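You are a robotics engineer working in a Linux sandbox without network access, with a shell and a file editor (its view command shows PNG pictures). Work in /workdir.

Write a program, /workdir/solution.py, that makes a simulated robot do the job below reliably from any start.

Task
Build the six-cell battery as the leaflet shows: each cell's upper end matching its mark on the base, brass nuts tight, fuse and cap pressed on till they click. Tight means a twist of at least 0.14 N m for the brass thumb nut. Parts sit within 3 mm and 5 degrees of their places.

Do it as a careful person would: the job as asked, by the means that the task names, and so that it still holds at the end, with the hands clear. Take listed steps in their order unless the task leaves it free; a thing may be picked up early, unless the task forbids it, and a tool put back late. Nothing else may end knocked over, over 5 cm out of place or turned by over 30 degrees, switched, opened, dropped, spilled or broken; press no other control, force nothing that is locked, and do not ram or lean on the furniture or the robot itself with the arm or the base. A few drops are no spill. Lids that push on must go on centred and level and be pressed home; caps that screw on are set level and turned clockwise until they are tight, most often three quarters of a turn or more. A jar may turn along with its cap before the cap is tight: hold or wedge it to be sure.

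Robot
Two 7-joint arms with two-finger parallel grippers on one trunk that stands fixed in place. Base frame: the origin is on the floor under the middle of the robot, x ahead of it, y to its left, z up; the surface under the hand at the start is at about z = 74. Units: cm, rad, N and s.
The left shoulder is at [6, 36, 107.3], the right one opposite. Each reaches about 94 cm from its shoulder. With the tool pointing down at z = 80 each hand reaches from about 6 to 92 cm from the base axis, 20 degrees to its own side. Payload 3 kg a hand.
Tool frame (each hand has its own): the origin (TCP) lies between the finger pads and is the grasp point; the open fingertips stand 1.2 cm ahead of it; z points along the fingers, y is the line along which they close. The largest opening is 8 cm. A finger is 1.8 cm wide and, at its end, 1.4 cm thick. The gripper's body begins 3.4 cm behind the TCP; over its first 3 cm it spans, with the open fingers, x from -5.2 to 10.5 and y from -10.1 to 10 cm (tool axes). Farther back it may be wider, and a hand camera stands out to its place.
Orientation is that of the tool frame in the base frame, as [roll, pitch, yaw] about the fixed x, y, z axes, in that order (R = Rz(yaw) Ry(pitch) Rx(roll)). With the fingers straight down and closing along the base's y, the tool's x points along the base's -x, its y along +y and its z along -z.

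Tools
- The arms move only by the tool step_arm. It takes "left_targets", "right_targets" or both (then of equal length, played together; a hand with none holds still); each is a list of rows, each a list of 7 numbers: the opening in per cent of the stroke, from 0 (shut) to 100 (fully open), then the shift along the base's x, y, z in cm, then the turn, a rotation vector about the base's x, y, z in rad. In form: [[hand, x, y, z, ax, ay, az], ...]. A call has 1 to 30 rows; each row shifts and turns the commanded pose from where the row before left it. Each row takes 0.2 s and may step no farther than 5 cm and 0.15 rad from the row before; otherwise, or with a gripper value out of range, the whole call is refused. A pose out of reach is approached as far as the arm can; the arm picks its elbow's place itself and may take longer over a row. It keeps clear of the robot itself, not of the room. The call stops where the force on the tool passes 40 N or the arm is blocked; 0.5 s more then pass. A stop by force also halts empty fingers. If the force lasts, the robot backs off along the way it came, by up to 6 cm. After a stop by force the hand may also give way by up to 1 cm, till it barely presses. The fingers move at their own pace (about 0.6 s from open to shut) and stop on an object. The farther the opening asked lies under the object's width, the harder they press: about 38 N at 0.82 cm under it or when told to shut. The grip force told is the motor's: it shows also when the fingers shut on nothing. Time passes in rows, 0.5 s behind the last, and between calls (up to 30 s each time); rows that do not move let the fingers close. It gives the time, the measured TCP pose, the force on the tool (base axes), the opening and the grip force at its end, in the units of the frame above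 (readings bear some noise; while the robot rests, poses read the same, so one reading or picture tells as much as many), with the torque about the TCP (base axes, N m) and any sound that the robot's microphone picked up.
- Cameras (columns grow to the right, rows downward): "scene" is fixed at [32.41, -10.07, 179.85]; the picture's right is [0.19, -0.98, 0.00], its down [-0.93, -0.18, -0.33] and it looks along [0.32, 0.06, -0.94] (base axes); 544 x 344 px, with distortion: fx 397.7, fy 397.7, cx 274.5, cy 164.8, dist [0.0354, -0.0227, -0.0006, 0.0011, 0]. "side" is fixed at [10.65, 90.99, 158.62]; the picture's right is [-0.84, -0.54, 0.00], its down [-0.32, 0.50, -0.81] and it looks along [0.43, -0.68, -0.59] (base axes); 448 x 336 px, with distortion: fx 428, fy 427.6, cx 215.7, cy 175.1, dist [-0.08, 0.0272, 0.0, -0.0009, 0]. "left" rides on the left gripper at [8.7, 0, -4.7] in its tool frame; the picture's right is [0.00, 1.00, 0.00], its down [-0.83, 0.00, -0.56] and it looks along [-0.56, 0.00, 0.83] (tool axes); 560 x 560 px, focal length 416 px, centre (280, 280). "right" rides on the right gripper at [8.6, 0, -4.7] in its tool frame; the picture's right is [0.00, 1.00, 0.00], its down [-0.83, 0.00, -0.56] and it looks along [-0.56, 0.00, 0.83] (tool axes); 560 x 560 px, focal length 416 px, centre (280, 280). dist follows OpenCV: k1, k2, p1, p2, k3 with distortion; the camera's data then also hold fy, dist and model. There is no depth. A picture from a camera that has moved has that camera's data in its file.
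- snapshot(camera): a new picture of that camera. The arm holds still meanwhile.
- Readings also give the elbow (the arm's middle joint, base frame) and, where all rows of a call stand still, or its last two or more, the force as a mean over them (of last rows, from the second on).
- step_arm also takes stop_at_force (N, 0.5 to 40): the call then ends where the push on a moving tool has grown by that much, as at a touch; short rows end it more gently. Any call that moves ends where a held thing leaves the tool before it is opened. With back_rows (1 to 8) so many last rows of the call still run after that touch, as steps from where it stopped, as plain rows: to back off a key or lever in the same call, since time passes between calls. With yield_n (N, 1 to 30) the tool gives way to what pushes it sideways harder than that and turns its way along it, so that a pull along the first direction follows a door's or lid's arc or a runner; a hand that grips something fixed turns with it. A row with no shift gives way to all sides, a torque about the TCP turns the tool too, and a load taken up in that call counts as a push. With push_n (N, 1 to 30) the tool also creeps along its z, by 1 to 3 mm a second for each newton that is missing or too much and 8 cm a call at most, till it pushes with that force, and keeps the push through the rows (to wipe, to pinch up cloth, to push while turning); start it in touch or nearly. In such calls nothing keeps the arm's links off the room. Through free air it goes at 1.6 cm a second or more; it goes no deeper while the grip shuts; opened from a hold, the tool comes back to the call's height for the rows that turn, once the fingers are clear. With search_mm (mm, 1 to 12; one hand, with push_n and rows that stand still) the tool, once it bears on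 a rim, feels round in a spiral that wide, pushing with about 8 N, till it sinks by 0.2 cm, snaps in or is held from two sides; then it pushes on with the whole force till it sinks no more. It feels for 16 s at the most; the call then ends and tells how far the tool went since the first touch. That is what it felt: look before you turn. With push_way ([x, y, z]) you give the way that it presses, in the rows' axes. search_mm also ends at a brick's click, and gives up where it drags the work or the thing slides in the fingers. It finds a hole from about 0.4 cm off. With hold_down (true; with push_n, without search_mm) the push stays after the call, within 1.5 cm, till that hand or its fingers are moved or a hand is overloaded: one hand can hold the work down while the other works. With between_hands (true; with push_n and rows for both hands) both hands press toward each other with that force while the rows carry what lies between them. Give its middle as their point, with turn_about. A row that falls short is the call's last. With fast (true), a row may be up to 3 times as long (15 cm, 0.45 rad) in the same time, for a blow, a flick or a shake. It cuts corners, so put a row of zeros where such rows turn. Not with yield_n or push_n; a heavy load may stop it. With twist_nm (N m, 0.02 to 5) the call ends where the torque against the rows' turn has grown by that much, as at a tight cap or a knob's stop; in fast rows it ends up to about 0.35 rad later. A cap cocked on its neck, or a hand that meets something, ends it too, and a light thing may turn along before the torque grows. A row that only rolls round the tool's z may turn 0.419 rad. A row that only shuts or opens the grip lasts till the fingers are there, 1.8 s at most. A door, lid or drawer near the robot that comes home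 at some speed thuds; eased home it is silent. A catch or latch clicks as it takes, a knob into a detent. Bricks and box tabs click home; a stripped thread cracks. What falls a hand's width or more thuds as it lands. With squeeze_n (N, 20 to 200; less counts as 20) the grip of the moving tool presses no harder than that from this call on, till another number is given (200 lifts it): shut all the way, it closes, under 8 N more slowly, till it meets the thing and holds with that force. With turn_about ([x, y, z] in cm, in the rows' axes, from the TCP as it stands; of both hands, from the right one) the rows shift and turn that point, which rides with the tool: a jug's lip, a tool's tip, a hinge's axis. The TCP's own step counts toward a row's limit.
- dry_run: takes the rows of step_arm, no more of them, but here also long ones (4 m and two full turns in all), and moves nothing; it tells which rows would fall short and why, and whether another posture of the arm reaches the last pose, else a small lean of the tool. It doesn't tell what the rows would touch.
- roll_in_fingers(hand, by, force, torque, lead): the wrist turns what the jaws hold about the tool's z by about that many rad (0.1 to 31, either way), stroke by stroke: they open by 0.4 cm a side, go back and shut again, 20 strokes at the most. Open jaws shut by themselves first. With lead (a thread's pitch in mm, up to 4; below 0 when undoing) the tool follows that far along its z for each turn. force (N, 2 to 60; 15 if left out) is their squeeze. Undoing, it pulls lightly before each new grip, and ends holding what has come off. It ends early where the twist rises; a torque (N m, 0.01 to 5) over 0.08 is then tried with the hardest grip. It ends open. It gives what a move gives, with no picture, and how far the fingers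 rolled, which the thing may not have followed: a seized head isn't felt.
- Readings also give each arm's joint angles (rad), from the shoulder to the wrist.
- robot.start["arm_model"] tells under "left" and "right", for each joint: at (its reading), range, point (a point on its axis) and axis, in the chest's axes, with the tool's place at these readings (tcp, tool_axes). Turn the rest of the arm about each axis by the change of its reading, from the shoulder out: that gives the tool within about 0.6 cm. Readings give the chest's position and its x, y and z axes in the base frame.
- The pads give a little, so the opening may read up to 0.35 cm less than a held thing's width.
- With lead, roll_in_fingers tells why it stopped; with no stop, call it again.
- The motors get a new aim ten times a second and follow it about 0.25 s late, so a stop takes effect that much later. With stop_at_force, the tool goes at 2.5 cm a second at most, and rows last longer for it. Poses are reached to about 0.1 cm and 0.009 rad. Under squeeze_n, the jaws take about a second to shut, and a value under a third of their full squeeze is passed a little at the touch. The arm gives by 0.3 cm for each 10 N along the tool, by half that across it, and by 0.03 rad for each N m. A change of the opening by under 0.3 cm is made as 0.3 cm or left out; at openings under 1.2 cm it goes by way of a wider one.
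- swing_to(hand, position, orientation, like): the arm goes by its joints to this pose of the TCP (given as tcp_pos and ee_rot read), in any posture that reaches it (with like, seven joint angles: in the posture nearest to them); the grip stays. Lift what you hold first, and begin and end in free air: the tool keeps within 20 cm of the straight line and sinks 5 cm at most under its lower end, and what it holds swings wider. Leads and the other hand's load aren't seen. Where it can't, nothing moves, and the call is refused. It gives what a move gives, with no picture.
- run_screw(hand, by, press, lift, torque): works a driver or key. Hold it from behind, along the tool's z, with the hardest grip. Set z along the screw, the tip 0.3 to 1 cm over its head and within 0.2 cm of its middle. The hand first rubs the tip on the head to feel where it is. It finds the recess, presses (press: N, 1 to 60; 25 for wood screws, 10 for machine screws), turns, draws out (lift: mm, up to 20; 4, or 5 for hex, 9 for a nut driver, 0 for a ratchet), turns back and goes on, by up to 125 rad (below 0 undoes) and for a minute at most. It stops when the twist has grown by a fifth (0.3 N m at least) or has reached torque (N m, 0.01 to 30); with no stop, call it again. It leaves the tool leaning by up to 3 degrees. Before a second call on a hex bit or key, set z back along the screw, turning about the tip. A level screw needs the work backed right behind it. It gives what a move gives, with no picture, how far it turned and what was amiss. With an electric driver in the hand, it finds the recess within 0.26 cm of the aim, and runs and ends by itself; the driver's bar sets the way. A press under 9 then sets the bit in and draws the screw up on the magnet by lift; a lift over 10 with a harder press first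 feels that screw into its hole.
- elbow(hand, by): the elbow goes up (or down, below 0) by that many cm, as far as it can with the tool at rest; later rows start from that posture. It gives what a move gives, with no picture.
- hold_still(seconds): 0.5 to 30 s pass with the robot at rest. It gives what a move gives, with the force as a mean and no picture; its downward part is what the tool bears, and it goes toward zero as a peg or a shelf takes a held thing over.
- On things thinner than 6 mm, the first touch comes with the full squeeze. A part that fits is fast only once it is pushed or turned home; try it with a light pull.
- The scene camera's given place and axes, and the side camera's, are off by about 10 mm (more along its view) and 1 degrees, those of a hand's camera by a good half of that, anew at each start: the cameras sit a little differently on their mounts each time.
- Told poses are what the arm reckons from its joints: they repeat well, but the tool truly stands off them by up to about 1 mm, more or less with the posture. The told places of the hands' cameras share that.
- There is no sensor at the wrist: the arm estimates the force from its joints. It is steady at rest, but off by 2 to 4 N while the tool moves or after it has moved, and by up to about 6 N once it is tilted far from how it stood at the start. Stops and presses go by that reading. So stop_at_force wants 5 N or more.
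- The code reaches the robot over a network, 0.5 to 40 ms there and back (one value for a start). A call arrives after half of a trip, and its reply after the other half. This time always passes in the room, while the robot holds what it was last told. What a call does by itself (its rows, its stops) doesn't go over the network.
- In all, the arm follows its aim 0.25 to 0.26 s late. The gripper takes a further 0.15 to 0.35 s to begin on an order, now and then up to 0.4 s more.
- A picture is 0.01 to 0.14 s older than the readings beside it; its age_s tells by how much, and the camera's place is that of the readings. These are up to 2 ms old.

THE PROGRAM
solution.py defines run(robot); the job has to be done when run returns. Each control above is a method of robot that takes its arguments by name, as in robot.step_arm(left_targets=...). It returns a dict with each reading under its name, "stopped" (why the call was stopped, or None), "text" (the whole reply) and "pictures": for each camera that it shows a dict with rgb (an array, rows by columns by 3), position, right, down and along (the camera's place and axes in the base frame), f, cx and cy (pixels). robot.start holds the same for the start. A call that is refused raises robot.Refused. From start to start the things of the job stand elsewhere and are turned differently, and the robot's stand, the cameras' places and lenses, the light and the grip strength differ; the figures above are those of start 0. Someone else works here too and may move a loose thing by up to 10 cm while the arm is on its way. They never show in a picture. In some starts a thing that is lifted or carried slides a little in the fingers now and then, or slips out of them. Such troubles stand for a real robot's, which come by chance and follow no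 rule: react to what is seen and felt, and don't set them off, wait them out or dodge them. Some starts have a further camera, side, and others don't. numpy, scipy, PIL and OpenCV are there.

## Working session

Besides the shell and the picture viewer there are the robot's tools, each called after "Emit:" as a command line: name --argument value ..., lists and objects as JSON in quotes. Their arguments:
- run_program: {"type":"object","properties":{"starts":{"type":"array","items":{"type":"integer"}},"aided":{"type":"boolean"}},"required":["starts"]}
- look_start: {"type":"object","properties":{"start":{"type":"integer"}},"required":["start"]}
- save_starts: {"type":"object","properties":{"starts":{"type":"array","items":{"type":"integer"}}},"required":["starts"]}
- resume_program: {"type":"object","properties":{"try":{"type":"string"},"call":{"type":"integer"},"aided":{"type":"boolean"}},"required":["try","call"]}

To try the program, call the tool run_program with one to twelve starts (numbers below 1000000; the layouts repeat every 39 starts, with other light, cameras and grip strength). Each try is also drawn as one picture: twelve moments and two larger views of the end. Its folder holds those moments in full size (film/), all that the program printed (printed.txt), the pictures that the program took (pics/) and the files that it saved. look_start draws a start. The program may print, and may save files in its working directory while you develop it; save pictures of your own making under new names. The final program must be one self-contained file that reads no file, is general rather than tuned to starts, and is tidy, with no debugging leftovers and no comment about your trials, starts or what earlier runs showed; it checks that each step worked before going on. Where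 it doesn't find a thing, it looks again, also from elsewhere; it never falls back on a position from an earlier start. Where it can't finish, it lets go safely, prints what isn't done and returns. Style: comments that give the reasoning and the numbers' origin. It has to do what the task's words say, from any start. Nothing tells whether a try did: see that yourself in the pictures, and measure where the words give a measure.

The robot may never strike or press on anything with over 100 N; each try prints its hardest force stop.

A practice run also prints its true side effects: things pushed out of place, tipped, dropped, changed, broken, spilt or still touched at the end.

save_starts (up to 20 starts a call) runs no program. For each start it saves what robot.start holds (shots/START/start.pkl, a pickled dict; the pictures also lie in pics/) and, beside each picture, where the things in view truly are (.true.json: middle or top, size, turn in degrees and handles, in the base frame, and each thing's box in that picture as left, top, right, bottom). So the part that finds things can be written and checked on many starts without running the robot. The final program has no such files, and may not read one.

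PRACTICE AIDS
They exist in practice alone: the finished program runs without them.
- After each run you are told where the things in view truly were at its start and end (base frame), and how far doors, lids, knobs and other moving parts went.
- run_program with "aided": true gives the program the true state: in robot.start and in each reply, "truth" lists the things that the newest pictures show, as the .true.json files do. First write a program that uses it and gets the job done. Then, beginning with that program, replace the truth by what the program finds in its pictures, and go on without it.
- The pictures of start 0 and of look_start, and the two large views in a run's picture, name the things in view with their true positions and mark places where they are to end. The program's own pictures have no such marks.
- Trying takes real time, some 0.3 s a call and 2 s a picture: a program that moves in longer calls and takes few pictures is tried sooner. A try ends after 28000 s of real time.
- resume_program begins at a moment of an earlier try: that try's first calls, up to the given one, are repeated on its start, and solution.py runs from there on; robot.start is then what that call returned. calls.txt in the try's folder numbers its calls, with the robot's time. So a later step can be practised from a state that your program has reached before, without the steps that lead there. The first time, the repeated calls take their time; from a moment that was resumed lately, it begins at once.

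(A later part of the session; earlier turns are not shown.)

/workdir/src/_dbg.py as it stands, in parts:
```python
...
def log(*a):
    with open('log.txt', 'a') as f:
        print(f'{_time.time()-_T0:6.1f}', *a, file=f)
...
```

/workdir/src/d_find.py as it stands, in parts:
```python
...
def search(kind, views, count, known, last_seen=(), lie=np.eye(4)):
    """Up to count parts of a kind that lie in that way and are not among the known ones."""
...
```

Emit:
run_program --starts '[55,56,57,58,59,61,63,64,65,66,67,68]' --aided true

```text
start 55: the program ran to its end; ended at 686 s after 551 calls; force stops 0; side effects: none; picture: runs/036_start55/film.png
truly, at the start (base frame, cm): battery base middle [63.7, 4.0, 79.4], turned -86.0 degrees; link strip middle [57.1, 29.1, 75.7], turned 76.0 degrees; black cell holder middle [66.7, 27.9, 76.0], turned -90.0 degrees; grey cell holder middle [41.7, 25.5, 75.3], turned 155.0 degrees; contact board middle [71.6, 29.0, 76.4], turned -95.0 degrees; battery cover middle [46.3, 1.6, 74.5], turned -38.0 degrees; lithium cell middle [71.0, 0.1, 77.5], turned 121.0 degrees; lithium cell middle [66.4, -18.6, 78.1], turned -87.0 degrees; lithium cell middle [31.8, -12.4, 77.5], turned -147.0 degrees; lithium cell middle [71.3, -13.1, 78.1], turned -87.0 degrees; lithium cell middle [78.7, -11.3, 77.5], turned -145.0 degrees; lithium cell middle [66.6, -23.8, 78.1], turned -87.0 degrees; brass thumb nut middle [57.5, 0.3, 74.6], turned 54.0 degrees; brass thumb nut middle [44.0, -8.1, 74.6], turned 90.0 degrees; purple fuse middle [35.6, -20.0, 74.4], turned -102.0 degrees; red socket cap middle [42.0, -14.6, 74.8], turned -27.0 degrees
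truly, at the end (base frame, cm): battery base middle [63.7, 4.2, 79.4], turned -86.0 degrees; link strip middle [63.7, 4.2, 75.3], turned 94.0 degrees; black cell holder middle [63.8, 4.2, 76.2], turned -86.0 degrees; grey cell holder middle [41.7, 25.5, 75.3], turned 155.0 degrees; contact board middle [71.6, 29.0, 76.4], turned -95.0 degrees; battery cover middle [46.3, 1.6, 74.5], turned -38.0 degrees; lithium cell middle [63.3, 10.3, 79.1], turned 141.0 degrees; lithium cell middle [63.9, 3.1, 79.1], turned -53.0 degrees; lithium cell middle [31.6, -12.2, 77.5], turned -135.0 degrees; lithium cell middle [71.3, -13.1, 78.1], turned -87.0 degrees; lithium cell middle [63.6, 5.5, 79.1], turned -110.0 degrees; lithium cell middle [63.5, 7.9, 79.1], turned -52.0 degrees; brass thumb nut middle [49.8, 5.9, 74.6], turned -35.0 degrees; brass thumb nut middle [44.0, -8.1, 74.6], turned 90.0 degrees; purple fuse middle [35.6, -20.0, 74.4], turned -102.0 degrees; red socket cap middle [42.0, -14.6, 74.8], turned -27.0 degrees
Stopped because the plus cell was not found. Not done: plus cell, minus cell, grey holder, contact board, cover, nut, nut, fuse, cap, tightening the nuts.

start 56: the program ran to its end; ended at 1214 s after 1126 calls; force stops 0; side effects: none; picture: runs/036_start56/film.png
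truly, at the start (base frame, cm): battery base middle [71.4, 16.2, 79.4], turned 89.0 degrees; link strip middle [53.2, 38.8, 74.3], turned 84.0 degrees; black cell holder middle [80.2, 37.2, 76.0], turned -90.0 degrees; grey cell holder middle [46.7, 22.7, 74.6], turned -19.0 degrees; contact board middle [86.2, 37.2, 76.4], turned -90.0 degrees; battery cover middle [74.2, 37.2, 75.9], turned -90.0 degrees; lithium cell middle [85.4, 21.7, 77.5], turned -129.0 degrees; lithium cell middle [82.0, -6.9, 78.1], turned -93.0 degrees; lithium cell middle [63.9, 19.0, 77.5], turned -4.0 degrees; lithium cell middle [87.4, -1.9, 78.1], turned -93.0 degrees; lithium cell middle [83.9, -20.8, 77.5], turned -65.0 degrees; lithium cell middle [81.7, -12.1, 78.1], turned -93.0 degrees; brass thumb nut middle [80.0, 17.8, 74.6], turned -82.0 degrees; brass thumb nut middle [53.3, 8.8, 74.6], turned 63.0 degrees; purple fuse middle [45.3, -3.0, 74.4], turned 105.0 degrees; red socket cap middle [58.3, 13.0, 74.8], turned -143.0 degrees
truly, at the end (base frame, cm): battery base middle [56.3, -7.9, 79.4], turned 89.0 degrees; link strip middle [56.3, -7.9, 75.3], turned 89.0 degrees; black cell holder middle [56.3, -8.0, 76.2], turned -91.0 degrees; grey cell holder middle [56.3, -8.0, 82.2], turned -91.0 degrees; contact board middle [56.3, -7.9, 83.8], turned 89.0 degrees; battery cover middle [56.3, -7.9, 83.5], turned 89.0 degrees; lithium cell middle [56.3, -4.3, 79.1], turned 170.0 degrees; lithium cell middle [56.3, -6.8, 79.1], turned -153.0 degrees; lithium cell middle [56.2, -14.0, 79.1], turned -55.0 degrees; lithium cell middle [56.4, -2.0, 79.1], turned -57.0 degrees; lithium cell middle [56.2, -9.2, 79.1], turned -35.0 degrees; lithium cell middle [56.2, -11.6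, 79.1], turned -63.0 degrees; brass thumb nut middle [56.1, -16.1, 85.0], turned 100.0 degrees; brass thumb nut middle [56.4, 0.3, 85.0], turned -95.0 degrees; purple fuse middle [56.4, -4.7, 84.9], turned 89.0 degrees; red socket cap middle [56.3, -11.9, 84.9], turned 90.0 degrees
The battery is built.

start 57: the program crashed; ended at 1528 s after 1433 calls; force stops 1, the hardest at 40 N; side effects: pack cap is still touched; picture: runs/036_start57/film.png
truly, at the start (base frame, cm): battery base middle [61.1, -3.3, 79.4], turned -29.0 degrees; link strip middle [63.3, 22.3, 75.7], turned -89.0 degrees; black cell holder middle [75.3, 22.5, 76.0], turned -89.0 degrees; grey cell holder middle [46.8, 14.2, 74.9], turned 164.0 degrees; contact board middle [81.7, 9.2, 75.9], turned 93.0 degrees; battery cover middle [69.3, 22.4, 75.9], turned -89.0 degrees; lithium cell middle [76.5, 5.9, 77.5], turned -109.0 degrees; lithium cell middle [74.7, -22.7, 78.1], turned -95.0 degrees; lithium cell middle [80.8, -2.9, 77.5], turned -31.0 degrees; lithium cell middle [80.3, -18.0, 78.1], turned -95.0 degrees; lithium cell middle [76.6, -34.6, 77.5], turned 61.0 degrees; lithium cell middle [74.2, -27.9, 78.1], turned -95.0 degrees; brass thumb nut middle [75.6, -6.1, 74.6], turned 138.0 degrees; brass thumb nut middle [63.5, -28.1, 74.7], turned -120.0 degrees; purple fuse middle [49.6, -13.9, 74.4], turned 119.0 degrees; red socket cap middle [55.3, 6.9, 74.8], turned 116.0 degrees
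truly, at the end (base frame, cm): battery base middle [40.1, 50.0, 101.3], turned 0.0 degrees; link strip middle [37.9, 50.0, 97.9], turned 0.0 degrees; black cell holder middle [38.4, 50.0, 98.6], turned 0.0 degrees; grey cell holder middle [41.7, 50.0, 103.6], turned -180.0 degrees; contact board middle [42.7, 50.0, 105.4], turned 0.0 degrees; battery cover middle [42.6, 50.0, 105.1], turned 0.0 degrees; lithium cell middle [35.0, 50.0, 104.3], turned -50.0 degrees; lithium cell middle [41.1, 50.0, 100.4], turned -61.0 degrees; lithium cell middle [43.1, 50.1, 99.1], turned 99.0 degrees; lithium cell middle [45.1, 50.1, 97.8], turned 39.0 degrees; lithium cell middle [39.1, 50.0, 101.7], turned -166.0 degrees; lithium cell middle [37.0, 50.0, 103.0], turned 34.0 degrees; brass thumb nut middle [50.1, 50.0, 101.6], turned 72.0 degrees; brass thumb nut middle [36.3, 50.0, 110.5], turned 138.0 degrees; purple fuse middle [46.0, 50.0, 104.6], turned -180.0 degrees; red socket cap middle [39.9, 49.9, 108.5], turned -180.0 degrees
Stopped because the base was not found. Not done: cap.
Traceback (most recent call last):
  File "solution.py", line 2166, in run
    job.withdraw()
    ~~~~~~~~~~~~^^
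  File "solution.py", line 2150, in withdraw
    spot = arm.load and self.bench.staging_spot(arm, None)
                        ~~~~~~~~~~~~~~~~~~~~~~~^^^^^^^^^^^
  File "solution.py", line 1450, in staging_spot
    return next(filter(None, (self.best_spot(arm, part, *way, opening, first_cost, judge)
  File "solution.py", line 1450, in <genexpr>
    return next(filter(None, (self.best_spot(arm, part, *way, opening, first_cost, judge)
                              ~~~~~~~~~~~~~~^^^^^^^^^^^^^^^^^^^^^^^^^^^^^^^^^^^^^^^^^^^^^
  File "solution.py", line 1425, in best_spot
    cost += judge(lying)
            ~~~~~^^^^^^^
  File "solution.py", line 1446, in judge
    pick = self.direct_pick(lying, step, part, 2) if ready else self.any_pick(lying, finished)
                                                                ~~~~~~~~~~~~~^^^^^^^^^^^^^^^^^
  File "solution.py", line 1350, in any_pick
    return next((pick for pick in found[:12] if pick[1].reaches(pick[2].tool)), None)
  File "solution.py", line 1350, in <genexpr>
    return next((pick for pick in found[:12] if pick[1].reaches(pick[2].tool)), None)
                                                ~~~~~~~~~~~~~~~^^^^^^^^^^^^^^
  File "solution.py", line 1026, in reaches
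    return 'every row is in reach' in self.rig.robot.dry_run(**rows)['text']
                                      ~~~~~~~~~~~~~~~~~~~~~~^^^^^^^^
  File "solution.py", line 119, in call
    raise Failure('out of real time')
<run_path>.Failure: out of real time

start 58: the program ran to its end; ended at 732 s after 690 calls; force stops 0; side effects: none; picture: runs/036_start58/film.png
truly, at the start (base frame, cm): battery base middle [53.7, -0.5, 79.4], turned -22.0 degrees; link strip middle [58.9, 21.2, 75.7], turned -86.0 degrees; black cell holder middle [70.8, 22.0, 76.0], turned -86.0 degrees; grey cell holder middle [52.9, 20.8, 76.0], turned -86.0 degrees; contact board middle [43.2, 21.5, 75.0], turned 86.0 degrees; battery cover middle [64.9, 21.6, 75.9], turned -86.0 degrees; lithium cell middle [79.2, -22.0, 77.5], turned -28.0 degrees; lithium cell middle [67.9, -20.5, 78.1], turned -90.0 degrees; lithium cell middle [69.5, -5.0, 77.5], turned -83.0 degrees; lithium cell middle [73.1, -15.3, 78.1], turned -90.0 degrees; lithium cell middle [47.5, -33.2, 77.5], turned 34.0 degrees; lithium cell middle [67.9, -25.7, 78.1], turned -90.0 degrees; brass thumb nut middle [75.2, 1.8, 74.6], turned 114.0 degrees; brass thumb nut middle [39.1, -19.3, 74.6], turned 28.0 degrees; purple fuse middle [67.9, 1.4, 74.4], turned 179.0 degrees; red socket cap middle [67.7, -31.5, 74.8], turned -131.0 degrees
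truly, at the end (base frame, cm): battery base middle [53.6, -0.5, 79.4], turned -22.0 degrees; link strip middle [53.5, -0.4, 75.3], turned -22.0 degrees; black cell holder middle [53.6, -0.5, 76.2], turned -22.0 degrees; grey cell holder middle [53.6, -0.5, 82.2], turned -22.0 degrees; contact board middle [53.6, -0.4, 83.8], turned -22.0 degrees; battery cover middle [53.6, -0.4, 83.5], turned -22.0 degrees; lithium cell middle [52.5, -0.1, 79.1], turned 70.0 degrees; lithium cell middle [59.2, -2.7, 79.1], turned 8.0 degrees; lithium cell middle [48.1, 1.8, 79.1], turned -46.0 degrees; lithium cell middle [54.7, -1.0, 79.1], turned 8.0 degrees; lithium cell middle [56.9, -1.8, 79.1], turned 147.0 degrees; lithium cell middle [50.2, 0.9, 79.1], turned 9.0 degrees; brass thumb nut middle [46.0, 2.6, 85.0], turned -123.0 degrees; brass thumb nut middle [61.2, -3.5, 85.0], turned -96.0 degrees; purple fuse middle [56.6, -1.6, 84.9], turned 158.0 degrees; red socket cap middle [49.8, 1.1, 84.9], turned -22.0 degrees
The battery is built.

start 59: the program ran to its end; ended at 871 s after 853 calls; force stops 0; side effects: none; picture: runs/036_start59/film.png
truly, at the start (base frame, cm): battery base middle [68.5, 4.8, 79.4], turned -94.0 degrees; link strip middle [55.9, 26.1, 75.0], turned 43.0 degrees; black cell holder middle [68.8, 31.5, 75.9], turned 83.0 degrees; grey cell holder middle [52.7, 14.1, 74.6], turned -20.0 degrees; contact board middle [87.5, 27.3, 76.4], turned -86.0 degrees; battery cover middle [75.5, 26.5, 75.9], turned -86.0 degrees; lithium cell middle [54.1, 6.1, 77.5], turned -121.0 degrees; lithium cell middle [81.4, -14.0, 78.1], turned -89.0 degrees; lithium cell middle [58.6, -4.4, 77.5], turned -169.0 degrees; lithium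 cell middle [86.4, -8.7, 78.1], turned -89.0 degrees; lithium cell middle [82.1, -28.2, 77.5], turned -108.0 degrees; lithium cell middle [81.5, -19.2, 78.1], turned -89.0 degrees; brass thumb nut middle [81.2, 9.9, 74.6], turned 15.0 degrees; brass thumb nut middle [75.1, -19.4, 74.6], turned -9.0 degrees; purple fuse middle [54.5, -26.0, 74.4], turned 21.0 degrees; red socket cap middle [62.1, 7.3, 74.8], turned 169.0 degrees
truly, at the end (base frame, cm): battery base middle [68.9, 5.0, 79.4], turned -93.0 degrees; link strip middle [68.9, 5.0, 75.3], turned 87.0 degrees; black cell holder middle [69.0, 5.1, 76.2], turned -94.0 degrees; grey cell holder middle [69.0, 5.0, 82.2], turned -93.0 degrees; contact board middle [69.0, 5.0, 83.8], turned -93.0 degrees; battery cover middle [69.0, 5.0, 83.5], turned -93.0 degrees; lithium cell middle [69.4, 11.0, 79.1], turned -140.0 degrees; lithium cell middle [68.9, 3.9, 79.1], turned -61.0 degrees; lithium cell middle [69.1, 6.3, 79.1], turned -143.0 degrees; lithium cell middle [68.6, -0.9, 79.1], turned 178.0 degrees; lithium cell middle [68.8, 1.5, 79.1], turned -67.0 degrees; lithium cell middle [69.2, 8.7, 79.1], turned -62.0 degrees; brass thumb nut middle [69.4, 13.2, 85.0], turned -50.0 degrees; brass thumb nut middle [68.4, -3.2, 85.0], turned -62.0 degrees; purple fuse middle [68.8, 1.9, 84.9], turned 87.0 degrees; red socket cap middle [69.2, 9.0, 84.9], turned 87.0 degrees
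The battery is built.

start 61: the program ran to its end; ended at 906 s after 863 calls; force stops 0; side effects: none; picture: runs/036_start61/film.png
truly, at the start (base frame, cm): battery base middle [64.5, 4.9, 79.4], turned -172.0 degrees; link strip middle [56.2, 25.8, 75.7], turned -95.0 degrees; black cell holder middle [70.3, 27.0, 76.0], turned -92.0 degrees; grey cell holder middle [37.8, 18.0, 74.6], turned -31.0 degrees; contact board middle [78.0, 31.5, 76.3], turned -93.0 degrees; battery cover middle [64.3, 27.2, 75.9], turned -92.0 degrees; lithium cell middle [70.7, -28.7, 77.5], turned -180.0 degrees; lithium cell middle [68.6, -14.8, 78.1], turned -88.0 degrees; lithium cell middle [81.3, -18.9, 77.5], turned -143.0 degrees; lithium cell middle [73.6, -9.4, 78.1], turned -88.0 degrees; lithium cell middle [77.5, 10.8, 77.5], turned -1.0 degrees; lithium cell middle [68.7, -20.0, 78.1], turned -88.0 degrees; brass thumb nut middle [64.8, -2.4, 74.6], turned 64.0 degrees; brass thumb nut middle [48.7, 5.5, 74.6], turned 94.0 degrees; purple fuse middle [42.5, -22.7, 74.4], turned 5.0 degrees; red socket cap middle [50.0, 11.7, 74.8], turned -110.0 degrees
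truly, at the end (base frame, cm): battery base middle [60.2, 4.1, 79.4], turned -142.0 degrees; link strip middle [60.1, 4.1, 75.3], turned -142.0 degrees; black cell holder middle [60.2, 4.1, 76.2], turned -142.0 degrees; grey cell holder middle [60.2, 4.1, 82.2], turned -142.0 degrees; contact board middle [60.2, 4.1, 83.8], turned -142.0 degrees; battery cover middle [60.2, 4.1, 83.5], turned -142.0 degrees; lithium cell middle [65.0, 7.8, 79.1], turned 173.0 degrees; lithium cell middle [59.3, 3.4, 79.1], turned -110.0 degrees; lithium cell middle [57.4, 1.9, 79.1], turned -165.0 degrees; lithium cell middle [55.5, 0.4, 79.1], turned -111.0 degrees; lithium cell middle [61.2, 4.9, 79.1], turned -112.0 degrees; lithium cell middle [63.1, 6.3, 79.1], turned -111.0 degrees; brass thumb nut middle [66.7, 9.1, 85.0], turned -95.0 degrees; brass thumb nut middle [53.7, -0.9, 85.0], turned -76.0 degrees; purple fuse middle [57.7, 2.1, 84.9], turned 38.0 degrees; red socket cap middle [63.4, 6.5, 84.9], turned -142.0 degrees
The battery is built.

start 63: the program ran to its end; ended at 1218 s after 1169 calls; force stops 0; side effects: none; picture: runs/036_start63/film.png
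truly, at the start (base frame, cm): battery base middle [69.8, 3.8, 79.4], turned 172.0 degrees; link strip middle [63.2, 32.2, 75.7], turned -90.0 degrees; black cell holder middle [72.3, 32.2, 76.0], turned 62.0 degrees; grey cell holder middle [44.4, 28.6, 74.6], turned -102.0 degrees; contact board middle [81.2, 32.2, 76.4], turned -90.0 degrees; battery cover middle [44.2, 11.4, 74.5], turned -9.0 degrees; lithium cell middle [72.3, 15.8, 77.5], turned -47.0 degrees; lithium cell middle [74.8, -14.9, 78.1], turned -87.0 degrees; lithium cell middle [88.4, -16.2, 77.5], turned -3.0 degrees; lithium cell middle [79.8, -9.4, 78.1], turned -87.0 degrees; lithium cell middle [67.7, -15.8, 77.5], turned -14.0 degrees; lithium cell middle [75.1, -20.1, 78.1], turned -87.0 degrees; brass thumb nut middle [56.8, 12.9, 74.6], turned 4.0 degrees; brass thumb nut middle [56.1, -2.8, 74.9], turned 85.0 degrees; purple fuse middle [63.2, 13.4, 74.4], turned -131.0 degrees; red socket cap middle [56.0, 3.8, 74.8], turned 88.0 degrees
truly, at the end (base frame, cm): battery base middle [68.6, 0.2, 79.4], turned -99.0 degrees; link strip middle [68.7, 0.2, 75.3], turned -98.0 degrees; black cell holder middle [68.7, 0.2, 76.2], turned -98.0 degrees; grey cell holder middle [68.7, 0.2, 82.2], turned -98.0 degrees; contact board middle [68.7, 0.2, 83.8], turned -98.0 degrees; battery cover middle [68.6, 0.2, 83.5], turned -98.0 degrees; lithium cell middle [68.9, 1.4, 79.1], turned -86.0 degrees; lithium cell middle [68.5, -1.0, 79.1], turned -81.0 degrees; lithium cell middle [68.2, -3.3, 79.1], turned 92.0 degrees; lithium cell middle [67.8, -5.7, 79.1], turned -66.0 degrees; lithium cell middle [69.6, 6.2, 79.1], turned 7.0 degrees; lithium cell middle [69.2, 3.8, 79.1], turned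 -65.0 degrees; brass thumb nut middle [67.4, -7.9, 85.0], turned -166.0 degrees; brass thumb nut middle [69.8, 8.3, 85.0], turned -44.0 degrees; purple fuse middle [68.2, -3.0, 84.9], turned 82.0 degrees; red socket cap middle [69.3, 4.1, 84.9], turned 81.0 degrees
The battery is built.

start 64: the program ran to its end; ended at 1042 s after 937 calls; force stops 0; side effects: none; picture: runs/036_start64/film.png
truly, at the start (base frame, cm): battery base middle [66.1, 0.5, 79.4], turned -88.0 degrees; link strip middle [57.3, 22.8, 75.7], turned -90.0 degrees; black cell holder middle [69.3, 22.9, 76.0], turned -90.0 degrees; grey cell holder middle [46.2, 28.9, 75.0], turned 58.0 degrees; contact board middle [75.3, 22.9, 76.4], turned -90.0 degrees; battery cover middle [41.8, 1.5, 74.5], turned -27.0 degrees; lithium cell middle [72.2, -33.2, 77.5], turned 73.0 degrees; lithium cell middle [68.9, -20.1, 78.1], turned -85.0 degrees; lithium cell middle [72.7, 6.9, 77.5], turned -123.0 degrees; lithium cell middle [73.6, -14.5, 78.1], turned -85.0 degrees; lithium cell middle [73.0, -5.6, 77.5], turned 97.0 degrees; lithium cell middle [69.4, -25.3, 78.1], turned -85.0 degrees; brass thumb nut middle [48.4, -31.0, 74.6], turned -169.0 degrees; brass thumb nut middle [57.6, -2.3, 74.6], turned -34.0 degrees; purple fuse middle [41.0, -8.0, 74.4], turned 16.0 degrees; red socket cap middle [83.4, -20.8, 74.8], turned 123.0 degrees
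truly, at the end (base frame, cm): battery base middle [66.0, 0.5, 79.4], turned -87.0 degrees; link strip middle [66.1, 0.5, 75.3], turned -87.0 degrees; black cell holder middle [66.1, 0.6, 76.2], turned -87.0 degrees; grey cell holder middle [66.1, 0.6, 82.2], turned 93.0 degrees; contact board middle [66.1, 0.5, 83.8], turned -87.0 degrees; battery cover middle [66.0, 0.6, 83.5], turned -87.0 degrees; lithium cell middle [66.0, 1.8, 79.1], turned 122.0 degrees; lithium cell middle [65.9, 4.2, 79.1], turned -52.0 degrees; lithium cell middle [66.3, -3.0, 79.1], turned -150.0 degrees; lithium cell middle [66.4, -5.4, 79.1], turned -67.0 degrees; lithium cell middle [65.8, 6.6, 79.1], turned 115.0 degrees; lithium cell middle [66.2, -0.6, 79.1], turned -52.0 degrees; brass thumb nut middle [66.4, -7.7, 85.0], turned 23.0 degrees; brass thumb nut middle [65.6, 8.7, 85.0], turned -133.0 degrees; purple fuse middle [66.2, -2.6, 84.9], turned 93.0 degrees; red socket cap middle [95.8, -34.5, 74.9], turned -53.0 degrees
Stopped because there is no way to take the cap. Not done: cap.

start 65: the program ran to its end; ended at 1136 s after 1007 calls; force stops 0; side effects: none; picture: runs/036_start65/film.png
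truly, at the start (base frame, cm): battery base middle [39.3, -7.4, 79.4], turned -71.0 degrees; link strip middle [58.2, 22.2, 75.7], turned -90.0 degrees; black cell holder middle [66.0, 1.1, 74.6], turned -82.0 degrees; grey cell holder middle [49.2, 26.7, 74.9], turned 90.0 degrees; contact board middle [79.2, 27.2, 75.6], turned -93.0 degrees; battery cover middle [64.2, 22.2, 75.9], turned -90.0 degrees; lithium cell middle [48.1, -15.2, 77.5], turned -125.0 degrees; lithium cell middle [68.8, -20.5, 78.1], turned -95.0 degrees; lithium cell middle [76.2, -7.1, 77.5], turned 47.0 degrees; lithium cell middle [74.4, -15.8, 78.1], turned -95.0 degrees; lithium cell middle [56.3, -0.8, 77.5], turned 92.0 degrees; lithium cell middle [68.4, -25.7, 78.1], turned -95.0 degrees; brass thumb nut middle [71.7, -4.2, 74.6], turned -97.0 degrees; brass thumb nut middle [49.8, 9.8, 74.6], turned 6.0 degrees; purple fuse middle [67.7, -35.7, 74.4], turned 145.0 degrees; red socket cap middle [74.5, 2.3, 74.8], turned 54.0 degrees
truly, at the end (base frame, cm): battery base middle [48.5, 53.8, 77.5], turned 90.0 degrees; link strip middle [44.7, 53.8, 77.9], turned 90.0 degrees; black cell holder middle [45.6, 53.8, 77.8], turned 90.0 degrees; grey cell holder middle [51.7, 53.7, 77.1], turned -90.0 degrees; contact board middle [53.3, 53.8, 77.0], turned 90.0 degrees; battery cover middle [53.0, 53.8, 77.1], turned 90.0 degrees; lithium cell middle [48.6, 57.3, 77.0], turned 92.0 degrees; lithium cell middle [48.6, 59.7, 76.7], turned 87.0 degrees; lithium cell middle [48.6, 52.6, 77.5], turned -91.0 degrees; lithium cell middle [48.6, 54.9, 77.3], turned 87.0 degrees; lithium cell middle [48.6, 47.8, 78.1], turned -93.0 degrees; lithium cell middle [48.6, 50.2, 77.8],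 turned 87.0 degrees; brass thumb nut middle [54.2, 45.6, 77.8], turned -93.0 degrees; brass thumb nut middle [54.0, 61.9, 76.0], turned 157.0 degrees; purple fuse middle [54.4, 57.0, 76.5], turned -90.0 degrees; red socket cap middle [56.0, -0.1, 74.8], turned 23.0 degrees
Stopped because the base was not found. Not done: cap.

start 66: the program ran to its end; ended at 1265 s after 1167 calls; force stops 0; side effects: none; picture: runs/036_start66/film.png
truly, at the start (base frame, cm): battery base middle [65.4, -0.8, 79.4], turned -68.0 degrees; link strip middle [53.7, -1.4, 74.3], turned 89.0 degrees; black cell holder middle [78.1, 29.8, 75.7], turned -173.0 degrees; grey cell holder middle [47.2, 19.7, 75.5], turned -55.0 degrees; contact board middle [75.0, 14.6, 76.4], turned 92.0 degrees; battery cover middle [63.1, 22.8, 75.9], turned -90.0 degrees; lithium cell middle [48.3, -13.0, 77.5], turned -114.0 degrees; lithium cell middle [67.9, -20.5, 78.1], turned -90.0 degrees; lithium cell middle [78.6, -21.0, 77.5], turned -91.0 degrees; lithium cell middle [73.1, -15.3, 78.1], turned -90.0 degrees; lithium cell middle [76.6, -6.3, 77.5], turned -107.0 degrees; lithium cell middle [67.9, -25.7, 78.1], turned -90.0 degrees; brass thumb nut middle [75.8, -1.4, 74.6], turned -139.0 degrees; brass thumb nut middle [62.1, -18.4, 75.2], turned 114.0 degrees; purple fuse middle [42.4, 7.4, 74.4], turned 93.0 degrees; red socket cap middle [40.0, -14.0, 74.8], turned 119.0 degrees
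truly, at the end (base frame, cm): battery base middle [65.4, -0.7, 79.4], turned -68.0 degrees; link strip middle [65.4, -0.6, 75.3], turned 112.0 degrees; black cell holder middle [65.5, -0.7, 76.2], turned 112.0 degrees; grey cell holder middle [65.5, -0.7, 82.2], turned -68.0 degrees; contact board middle [65.5, -0.7, 83.8], turned -68.0 degrees; battery cover middle [65.4, -0.7, 83.5], turned -68.0 degrees; lithium cell middle [63.2, 4.8, 79.1], turned -91.0 degrees; lithium cell middle [65.9, -1.8, 79.1], turned -37.0 degrees; lithium cell middle [66.8, -4.0, 79.1], turned -39.0 degrees; lithium cell middle [67.8, -6.2, 79.1], turned -68.0 degrees; lithium cell middle [65.0, 0.4, 79.1], turned -69.0 degrees; lithium cell middle [64.1, 2.6, 79.1], turned -37.0 degrees; brass thumb nut middle [68.5, -8.3, 85.0], turned 110.0 degrees; brass thumb nut middle [62.3, 6.9, 85.0], turned 7.0 degrees; purple fuse middle [42.4, 7.4, 74.4], turned 93.0 degrees; red socket cap middle [40.0, -14.0, 74.8], turned 119.0 degrees
Stopped because the fuse is no longer where it was. Not done: fuse, cap.

start 67: the program ran to its end; ended at 813 s after 609 calls; force stops 0; side effects: none; picture: runs/036_start67/film.png
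truly, at the start (base frame, cm): battery base middle [69.0, -5.1, 79.4], turned -92.0 degrees; link strip middle [52.1, -3.8, 74.3], turned -57.0 degrees; black cell holder middle [75.2, 17.2, 76.0], turned -90.0 degrees; grey cell holder middle [45.7, 15.9, 74.6], turned 81.0 degrees; contact board middle [81.2, 17.2, 76.4], turned -90.0 degrees; battery cover middle [69.2, 17.2, 75.9], turned -90.0 degrees; lithium cell middle [82.1, -16.6, 77.5], turned -154.0 degrees; lithium cell middle [72.0, -28.3, 78.1], turned -90.0 degrees; lithium cell middle [85.7, -30.4, 77.5], turned 74.0 degrees; lithium cell middle [77.2, -23.1, 78.1], turned -90.0 degrees; lithium cell middle [76.9, -12.5, 77.5], turned 68.0 degrees; lithium cell middle [72.0, -33.5, 78.1], turned -90.0 degrees; brass thumb nut middle [79.7, 1.9, 74.6], turned -173.0 degrees; brass thumb nut middle [47.2, -19.7, 74.6], turned -21.0 degrees; purple fuse middle [65.8, -29.5, 75.0], turned -179.0 degrees; red socket cap middle [81.7, -8.4, 74.8], turned -165.0 degrees
truly, at the end (base frame, cm): battery base middle [69.0, -5.1, 79.4], turned -92.0 degrees; link strip middle [69.0, -5.1, 75.3], turned -92.0 degrees; black cell holder middle [69.1, -5.1, 76.2], turned -92.0 degrees; grey cell holder middle [45.7, 15.9, 74.6], turned 81.0 degrees; contact board middle [81.2, 17.2, 76.4], turned -90.0 degrees; battery cover middle [69.2, 17.2, 75.9], turned -90.0 degrees; lithium cell middle [82.1, -16.6, 77.5], turned -154.0 degrees; lithium cell middle [72.0, -28.3, 78.1], turned -90.0 degrees; lithium cell middle [85.7, -30.4, 77.5], turned 74.0 degrees; lithium cell middle [77.2, -23.1, 78.1], turned -90.0 degrees; lithium cell middle [73.2, 1.1, 75.0], turned 172.0 degrees; lithium cell middle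 [72.0, -33.5, 78.1], turned -90.0 degrees; brass thumb nut middle [79.7, 2.0, 74.6], turned -173.0 degrees; brass thumb nut middle [47.2, -19.7, 74.6], turned -21.0 degrees; purple fuse middle [65.8, -29.5, 75.0], turned -179.0 degrees; red socket cap middle [81.7, -8.4, 74.8], turned -165.0 degrees
Stopped because there is no way to take the plus cell. Not done: plus cell, minus cell, plus cell, minus cell, plus cell, minus cell, grey holder, contact board, cover, nut, nut, fuse, cap, tightening the nuts.

start 68: the program ran to its end; ended at 1225 s after 1083 calls; force stops 0; side effects: none; picture: runs/036_start68/film.png
truly, at the start (base frame, cm): battery base middle [66.6, 12.4, 79.4], turned 8.0 degrees; link strip middle [57.7, 31.8, 75.7], turned -92.0 degrees; black cell holder middle [40.8, 19.4, 74.6], turned 57.0 degrees; grey cell holder middle [39.2, 38.3, 74.6], turned -52.0 degrees; contact board middle [73.4, 34.1, 76.2], turned -118.0 degrees; battery cover middle [63.7, 31.6, 75.9], turned -92.0 degrees; lithium cell middle [55.9, 1.9, 77.5], turned 127.0 degrees; lithium cell middle [68.1, -12.6, 78.1], turned -98.0 degrees; lithium cell middle [74.2, 0.2, 77.5], turned -123.0 degrees; lithium cell middle [74.0, -8.2, 78.1], turned -98.0 degrees; lithium cell middle [48.7, 5.0, 77.5], turned 81.0 degrees; lithium cell middle [67.4, -17.8, 78.1], turned -98.0 degrees; brass thumb nut middle [42.6, -0.7, 74.6], turned 125.0 degrees; brass thumb nut middle [63.3, 1.5, 74.6], turned -124.0 degrees; purple fuse middle [38.9, -11.5, 74.4], turned 75.0 degrees; red socket cap middle [41.7, 4.8, 74.8], turned -138.0 degrees
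truly, at the end (base frame, cm): battery base middle [53.9, 14.1, 79.4], turned 8.0 degrees; link strip middle [53.9, 14.1, 75.3], turned 8.0 degrees; black cell holder middle [54.0, 14.1, 76.2], turned -172.0 degrees; grey cell holder middle [54.0, 14.1, 82.2], turned -172.0 degrees; contact board middle [53.9, 14.2, 83.8], turned 8.0 degrees; battery cover middle [54.0, 14.2, 83.5], turned 8.0 degrees; lithium cell middle [48.0, 13.3, 79.1], turned -151.0 degrees; lithium cell middle [55.2, 14.3, 79.1], turned -150.0 degrees; lithium cell middle [57.6, 14.6, 79.1], turned -41.0 degrees; lithium cell middle [59.9, 14.9, 79.1], turned -150.0 degrees; lithium cell middle [52.8, 13.9, 79.1], turned 179.0 degrees; lithium cell middle [50.4, 13.7, 79.1], turned -150.0 degrees; brass thumb nut middle [62.1, 15.2, 85.0], turned 1.0 degrees; brass thumb nut middle [45.8, 13.0, 85.0], turned 87.0 degrees; purple fuse middle [57.2, 14.6, 84.9], turned -172.0 degrees; red socket cap middle [50.0, 13.6, 84.9], turned -172.0 degrees
The battery is built.
```

```bash
cd /workdir; cat > sm <<'E'
#!/usr/bin/env python3
# one-line-per-step summary of runs
import sys,glob,re
for d in sorted(glob.glob('/workdir/runs/'+sys.argv[1]+'*')):
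    out=[]; 
    for l in open(d+'/log.txt'):
        w=l.split()
        if len(w)<2: continue
        if w[1]=='PUT' and 'None' not in l: out.append(w[3][:2]+('' if '(0, 0)' in l else "'"))
        elif w[1]=='IN' and out and out[-1][:2] in('nu','fu','ca'): out[-1]+=w[2]+('*' if w[3]=='True' else '')
        elif w[1]=='TROUBLE': out.append('['+' '.join(w[2:]).replace('the ','')[:34]+']')
        elif w[1]=='DOWN' and w[2]!='TO': out.append('v'+w[2][:2])
        elif w[1]=='PRESSED': out.append('P'+w[2]+('*' if w[4]=='True' else ''))
    print(d[-2:] if d[-3]=='t' else d.split('start')[-1],w[0],' '.join(out))
E
chmod +x sm; ./sm 036
```

```text
55 954.2 vnu li bl pl mi pl mi [plus cell was not found] [plus cell was not found] [plus cell slipped out of fingers] [plus cell was not found] [plus cell was not found] [plus cell was not found]
56 1296.2 vba [link strip is no longer where it w] li bl pl [plus cell slipped out of fingers] [hand did not get to plus cell] vpl vpl pl mi pl mi pl vmi [minus cell slipped out of fingers] mi [grey holder slipped out of fingers] gr vco co co nu10.5 nu10.51 vfu fu10.83 P20* ca10.18*
57 2715.3 li bl pl mi pl mi [minus cell slipped out of fingers] vmi vmi mi pl mi [grey holder is no longer where it ] gr co co co nu11.07 nu11.07 nu'11.08 nu'11.06 nu'11.0 vnu nu10.58 nu11.1 nu11.09 nu'11.09 nu'11.09 nu'11.13 nu'11.12 nu'11.11 nu'11.12 vnu nu10.58 vfu fu11.21 fu11.21 fu'11.22 fu'10.48 P20 P28* ca10.74 ca10.73 ca'10.83 ca' [cap could not be made out in finge] [base was not found] [base was not found] [base was not found] ca [cap could not be made out in finge] [base was not found]
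58 965.1 li bl pl mi pl mi pl mi gr [contact board is no longer where i] co co nu10.5 nu10.55 fu10.97 P20* ca10.17*
59 1132.8 li bl pl mi pl mi pl mi gr co [contact board slipped out of finge] co co nu [nut slipped out of fingers] nu10.48 vnu nu10.55 fu11.44 fu11.43 fu'11.44 fu'11.44 fu'11.47 fu'10.87 P20* ca10.27*
61 1085.2 vba li bl [black holder slipped out of finger] vco bl pl mi pl mi pl mi gr co co vnu nu10.52 vnu nu10.53 fu11.02 P20* ca10.21*
63 1463.9 vba vnu li bl pl mi pl mi [plus cell is no longer where it wa] vpl pl mi gr gr gr' gr' co [cover is no longer where it was] co co co' co' co' co' co' co' vco co nu10.57 nu10.56 fu11.52 fu11.14 fu'11.13 fu'11.13 fu'11.13 fu'10.53 P20* ca10.23*
64 1178.9 li bl pl mi pl mi pl mi [grey holder could not be made out ] gr gr vco co co nu10.51 nu10.54 fu10.55 P20* [there is no way to take cap] ca [cap slipped out of fingers] [there is no way to take cap] [there is no way to take cap] [fingers met something beside cap] [there is no way to take cap]
65 1562.4 li bl pl mi pl mi [plus cell slipped out of fingers] vpl vpl pl mi gr co co nu10.5 nu10.51 vfu fu10.8 P20* ca10.75* ca [battery is no longer where it was] [base was not found] [base was not found] [base was not found] [base was not found] [base was not found] vca
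66 1337.8 vpl [nut is no longer where it was] vnu li bl pl mi pl mi pl vmi mi gr vco co P20 co nu10.58 nu11.04 nu11.04 nu'11.05 nu'10.69 nu'11.05 nu'10.72 nu'11.04 nu'11.03 vnu nu10.64 [fuse is no longer where it was] [fuse is no longer where it was] [fuse is no longer where it was] [fuse is no longer where it was] [fuse is no longer where it was] [fuse is no longer where it was]
67 1006.7 [there is no way to take link strip] li [link strip slipped out of fingers] li [black holder slipped out of finger] bl [black holder slipped out of finger] bl pl [plus cell slipped out of fingers] [there is no way to take plus cell] [there is no way to take plus cell] [there is no way to take plus cell] [there is no way to take plus cell] [there is no way to take plus cell]
68 1404.5 vba li bl pl mi pl mi pl mi [grey holder is no longer where it ] [hand did not get to grey holder] [grey holder was not found] [grey holder is no longer where it ] [grey holder is no longer where it ] gr co co nu10.48 nu10.45 [fuse is no longer where it was] fu10.9 P20* [cap is no longer where it was] ca10.16*
```

```bash
cd /workdir; cat > slips.py <<'E'
import sys,glob,re
for d in sorted(glob.glob('/workdir/runs/'+sys.argv[1]+'*')):
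    L=open(d+'/log.txt').read().splitlines(); grip=None
    for i,l in enumerate(L):
        if ' GRIP ' in l: grip=L[i-1]; gi=i
        if 'slipped out' in l:
            g=re.search(r't=([\d.]+) [LR](\[[^\]]*\])',grip); s=re.search(r't=([\d.]+) [LR](\[[^\]]*\])',L[i-1])
            name=l.split('TROUBLE the ')[1].split(' slipped')[0]; key={'plus cell':'cell','minus cell':'cell','grey holder':'grey cell holder','black holder':'black cell holder','cap':'red socket cap','fuse':'purple fuse'}.get(name,name)
            nx=[x for x in L[i:] if 'TRUTH' in x and 'cover' in x]
            items=re.findall(r'(?:^| )'+key+r'(\[[^\]]*\]y-?\d+t\d+)',nx[0])
            if key=='cell': items=[x for x in items if x.split('t')[-1] not in('0','180') or abs(float(x.split(',')[2].split(']')[0])-78.3)>0.9]
            print(d[-2:],name,'dt %.1f'%(float(s[1])-float(g[1])),g[2],'->',s[2],items,re.findall(r'stopped[^;]*',L[i-1])[:1] and '', re.findall(r"'(?:left|right)_targets': \d+[^}]*",L[i-1])[0][-25:])
E
python3 slips.py 036
```

```text
55 plus cell dt 1.4 [32.01, -12.27, 80.82] -> [31.98, -12.21, 84.27] ['[31.3, -12.0, 77.7]y-135t4']  'left_targets': 3
56 plus cell dt 2.9 [63.93, 19.0, 80.26] -> [63.64, 14.59, 90.43] ['[69.4, 16.2, 75.1]y64t90']  'left_targets': 11
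56 minus cell dt 1.1 [70.06, 6.12, 80.6] -> [69.99, 6.12, 84.05] []  'left_targets': 3
56 grey holder dt 1.2 [42.95, 23.99, 75.56] -> [42.95, 23.98, 79.05] ['[46.4, 22.9, 74.6]y-19t0']  'left_targets': 3
57 minus cell dt 2.8 [74.64, -23.17, 81.44] -> [72.0, -20.81, 90.81] ['[80.9, -26.0, 76.9]y-137t90']  'right_targets': 15
59 contact board dt 2.8 [87.13, 31.41, 77.56] -> [82.27, 22.72, 87.52] ['[87.0, 29.8, 76.2]y-77t3']  'left_targets': 9
59 nut dt 2.9 [75.04, -19.42, 75.32] -> [74.31, -16.36, 81.78] ['[81.2, 9.9, 74.6]y15t0', '[74.4, -17.2, 74.6]y36t0']  'right_targets': 23
61 black holder dt 3.1 [70.55, 31.01, 77.04] -> [66.45, 23.63, 87.12] ['[68.2, 24.1, 75.8]y-99t4']  'left_targets': 10
64 cap dt 3.7 [83.47, -21.02, 75.93] -> [80.85, -15.74, 92.39] ['[95.8, -34.5, 74.9]y-53t85']  'right_targets': 30
65 plus cell dt 1.4 [48.22, -15.35, 80.66] -> [48.2, -15.37, 84.1] ['[46.7, -14.2, 77.7]y-124t28']  'right_targets': 3
67 link strip dt 2.6 [50.01, -0.61, 75.42] -> [61.4, -1.03, 88.26] ['[57.0, -1.6, 74.3]y-78t0']  'left_targets': 5
67 black holder dt 1.2 [75.25, 21.29, 77.11] -> [75.22, 21.3, 80.59] ['[75.3, 17.4, 76.0]y-90t0']  'left_targets': 3
67 black holder dt 3.0 [75.35, 21.59, 77.1] -> [75.18, 13.64, 87.18] ['[75.4, 16.5, 76.0]y-90t0']  'left_targets': 9
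67 plus cell dt 2.5 [76.96, -12.58, 80.57] -> [75.47, 0.12, 94.72] ['[74.9, 0.7, 75.1]y168t90']  'right_targets': 4
```

```bash
cd /workdir; grep -n "" runs/036_start65/log.txt | awk '/TAKE .* cap/{f=1} f' | head -42 | cut -c1-210 | sed 's/J\[[^]]*\]//; s/+step_arm//; s/_targets//'; echo; ./ls_ 036_start57 150 | awk '/TAKE .* cap/{f=1} f' | head -34
```

```text
1040: 970.9 TAKE left cap 0.92 cost 0.0 lean 1 True [-0.002  0.135  0.002 -0.     0.     0.   ]
1041: 971.4      {'left': 4, 'stop_at_force': 7} t=811.9 L[74.33, 2.31, 75.99] F[0.1, -1.7, -0.3] w3.36  | 
1042: 972.0      {'left': 1, 'squeeze_n': 200} t=813.0 L[74.31, 2.34, 76.06] F[-0.8, -1.3, -1.4] w2.04  | 
1043: 972.0 GRIP 2.04 2.15
1044: 972.6      {'left': 3} t=814.1 L[74.31, 2.36, 79.53] F[1.3, -1.0, -0.7] w2.1  | 
1045: 973.2     picture 231 left
1046: 973.2 HELD cap 0.64 0 [-0.003  0.    -0.011  0.     0.     0.001]
1047: 973.2 STATE 767 14
1048: 973.4 PUT left cap (0, 0) (0.0, 10.1)
1049: 976.9      {'left': 20} t=818.9 L[40.01, -9.26, 90.14] F[-0.5, -0.8, -1.0] w2.04  | 
1050: 977.5     picture 232 left
1051: 978.7      {'left': 3} t=820.8 L[37.5, 2.5, 90.14] F[-1.9, -0.8, -0.5] w2.04  | 
1052: 979.3     picture 233 left
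1053: 980.0 LOCATE 2 0.53 0.4 [39.678 -7.443 74.   ] [ 0.083 -0.034  0.    -0.     0.    -0.   ]
1054: 980.8      {'left': 2} t=822.1 L[38.7, -3.59, 88.05] F[-1.5, 1.5, -0.2] w2.07  | 
1055: 981.4     picture 234 left
1056: 981.4 HELD cap 0.62 0 [-0.018 -0.    -0.007  0.     0.     0.005]
1057: 981.9      {'left': 1} t=822.9 L[38.73, -3.61, 87.61] F[0.2, -0.5, 0.9] w2.1  | 
1058: 982.5      {'left': 1, 'stop_at_force': 8} t=823.6 L[38.73, -3.6, 87.09] F[-0.3, -0.6, 0.9] w2.1  | 
1059: 983.0     picture 235 left
1060: 983.0 HELD cap 0.69 0 [ 0.018 -0.    -0.008  0.     0.     0.001]
1061: 985.7 LOCATE 3 0.39 0.29 [39.669 -7.429 74.   ] [-0.016 -0.006  0.     0.    -0.     0.001]
1062: 987.0      {'left': 2} t=825.8 L[38.78, -3.45, 87.0] F[-0.6, -0.1, -0.1] w2.1  | 
1063: 987.0 AT [-4.307  0.026 11.234 -3.707  0.022 11.234]
1064: 998.3      {'left': 11, 'stop_at_force': 28} t=828.4 L[38.85, -3.41, 86.47] F[0.0, 2.9, -3.0] w2.13  | heard: snap / stopped in row 10 (left hand): t
1065: 998.8     picture 236 left
1066: 998.9 HELD cap 0.62 0 [ 0.012 -0.     0.047  0.     0.    -0.001]
1067: 998.9 IN 10.75 True
1068:1004.1      {'left': 4} t=829.8 L[38.76, -3.51, 88.17] F[0.3, -1.5, -7.0] w2.1  | 
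1069:1004.2 PUT left cap (0, 0) (0.0, 10.1)
1070:1009.6      {'left': 2} t=831.5 L[37.48, 2.35, 90.2] F[-0.9, -1.0, -10.1] w2.1  | 
1071:1010.1     picture 237 left
1072:1019.1      {'left': 3} t=833.4 L[39.94, -9.34, 90.16] F[-1.0, -0.4, -8.7] w2.1  | 
1073:1019.8     picture 238 left
1074:1022.7 LOCATE 2 0.03 0.01 [38.498 -8.147 74.   ] [ 0.459 -1.295 -0.    -0.    -0.    -0.013]
1075:1022.7 TROUBLE the battery is no longer where it was
1076:1026.7 TRUTH base[40.7, -13.2, 83.1]y-78t0 link strip[40.7, -13.2, 79.0]y-77t0 black cell holder[40.7, -13.1, 79.9]y-78t0 grey cell holder[40.7, -13.2, 85.9]y102t0 contact board[40.6, -13.3, 87.9]y-78t0 co
1077:1026.7 STATE 787 14
1078:1032.1      {'left': 3} t=835.5 L[39.86, -9.29, 100.1] F[-1.6, -1.2, -7.7] w2.1  | 
1079:1065.8     +swing_to {'hand': 'left'} t=838.4 L[39.97, 50.06, 110.03] F[0.3, -0.7, -7.4] w2.1  | 
1080:1076.5     +swing_to {'hand': 'left'} t=840.3 L[42.64, 29.3, 105.9] F[-0.9, 1.6, -8.0] w2.1  | 
1081:1077.0     picture 239 left

1418.3 TAKE left cap 0.8 cost 1.5 lean 17 False [ 0.126 -0.016  0.001 -0.     0.     0.006]
1419.6 GRIP 1.3 1.35
1420.9 HELD cap 0.6 0 [ 0.     0.005  0.138 -0.    -0.    -0.001]
1420.9 STATE 1148 14
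1421.0 PUT left cap (0, 0) (3.141592653589793, 10.1)
1425.5 LOCATE 2 0.41 0.35 [61.177 -3.227 74.003] [ 0.002 -0.037  0.004  0.     0.     0.02 ]
1427.3 HELD cap 0.68 0 [ 0.    -0.     0.003 -0.    -0.    -0.003]
1428.6 HELD cap 0.68 0 [ 0.     0.002  0.002 -0.    -0.    -0.003]
1429.8 LOCATE 3 0.39 0.33 [61.186 -3.231 74.003] [ 0.01   0.001 -0.001 -0.     0.    -0.002]
1431.1 AT [-3.693 -0.026 11.257 -4.293 -0.024 11.258]
1443.1 HELD cap 0.71 0 [ 0.     0.004  0.019 -0.    -0.    -0.001]
1443.1 IN 10.74 False
1445.7 PUT left cap (0, 0) (3.141592653589793, 10.1)
1448.7 LOCATE 2 0.51 0.42 [61.159 -3.289 74.001] [ 0.005 -0.065 -0.002 -0.    -0.     0.003]
1450.1 HELD cap 0.62 0 [ 0.     0.003 -0.119  0.    -0.     0.   ]
1451.6 HELD cap 0.57 0 [ 0.     0.     0.003  0.    -0.     0.   ]
1452.8 LOCATE 3 0.34 0.29 [61.201 -3.3   74.   ] [ 0.042  0.012 -0.     0.    -0.    -0.005]
1452.8 AT [-3.672  0.005 11.216 -4.272 -0.001 11.213]
1464.8 HELD cap 0.53 0 [ 0.     0.005  0.095  0.    -0.     0.001]
1464.8 IN 10.73 False
1466.9 PUT left cap (0.09, 0) (3.141592653589793, 10.1)
1470.3 LOCATE 2 0.36 0.3 [61.212 -3.211 74.001] [-0.034  0.083  0.    -0.     0.     0.007]
1471.7 HELD cap 0.47 0 [ 0.    -0.006 -0.045  0.    -0.     0.001]
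1473.1 HELD cap 0.93 1 [ 0.059  0.007 -0.065  0.006 -0.116  0.   ]
1474.2 LOCATE 3 0.33 0.27 [61.209 -3.209 74.003] [-0.004  0.     0.003  0.     0.    -0.003]
1476.9 AT [-3.63   0.022 11.187 -4.23   0.022 11.193]
1488.0 HELD cap 0.59 0 [ 0.     0.001  0.005  0.    -0.     0.   ]
1488.0 IN 10.83 False
1490.9 PUT left cap (-0.09, 0) (3.141592653589793, 10.1)
1494.3 LOCATE 2 0.42 0.34 [61.205 -3.212 74.006] [-0.001 -0.004  0.002 -0.    -0.     0.002]
1495.7 HELD cap 1.17 0 [ 0.     0.     0.     0.    -0.     0.001]
1497.2 HELD cap 1.08 0 [ 0.    -0.001  0.     0.    -0.     0.001]
1498.5 LOCATE 3 0.37 0.3 [61.215 -3.215 74.005] [ 0.01   0.002 -0.001 -0.     0.    -0.001]
1499.8 AT [-3.8   -0.005 11.222 -4.4   -0.004 11.226]
```

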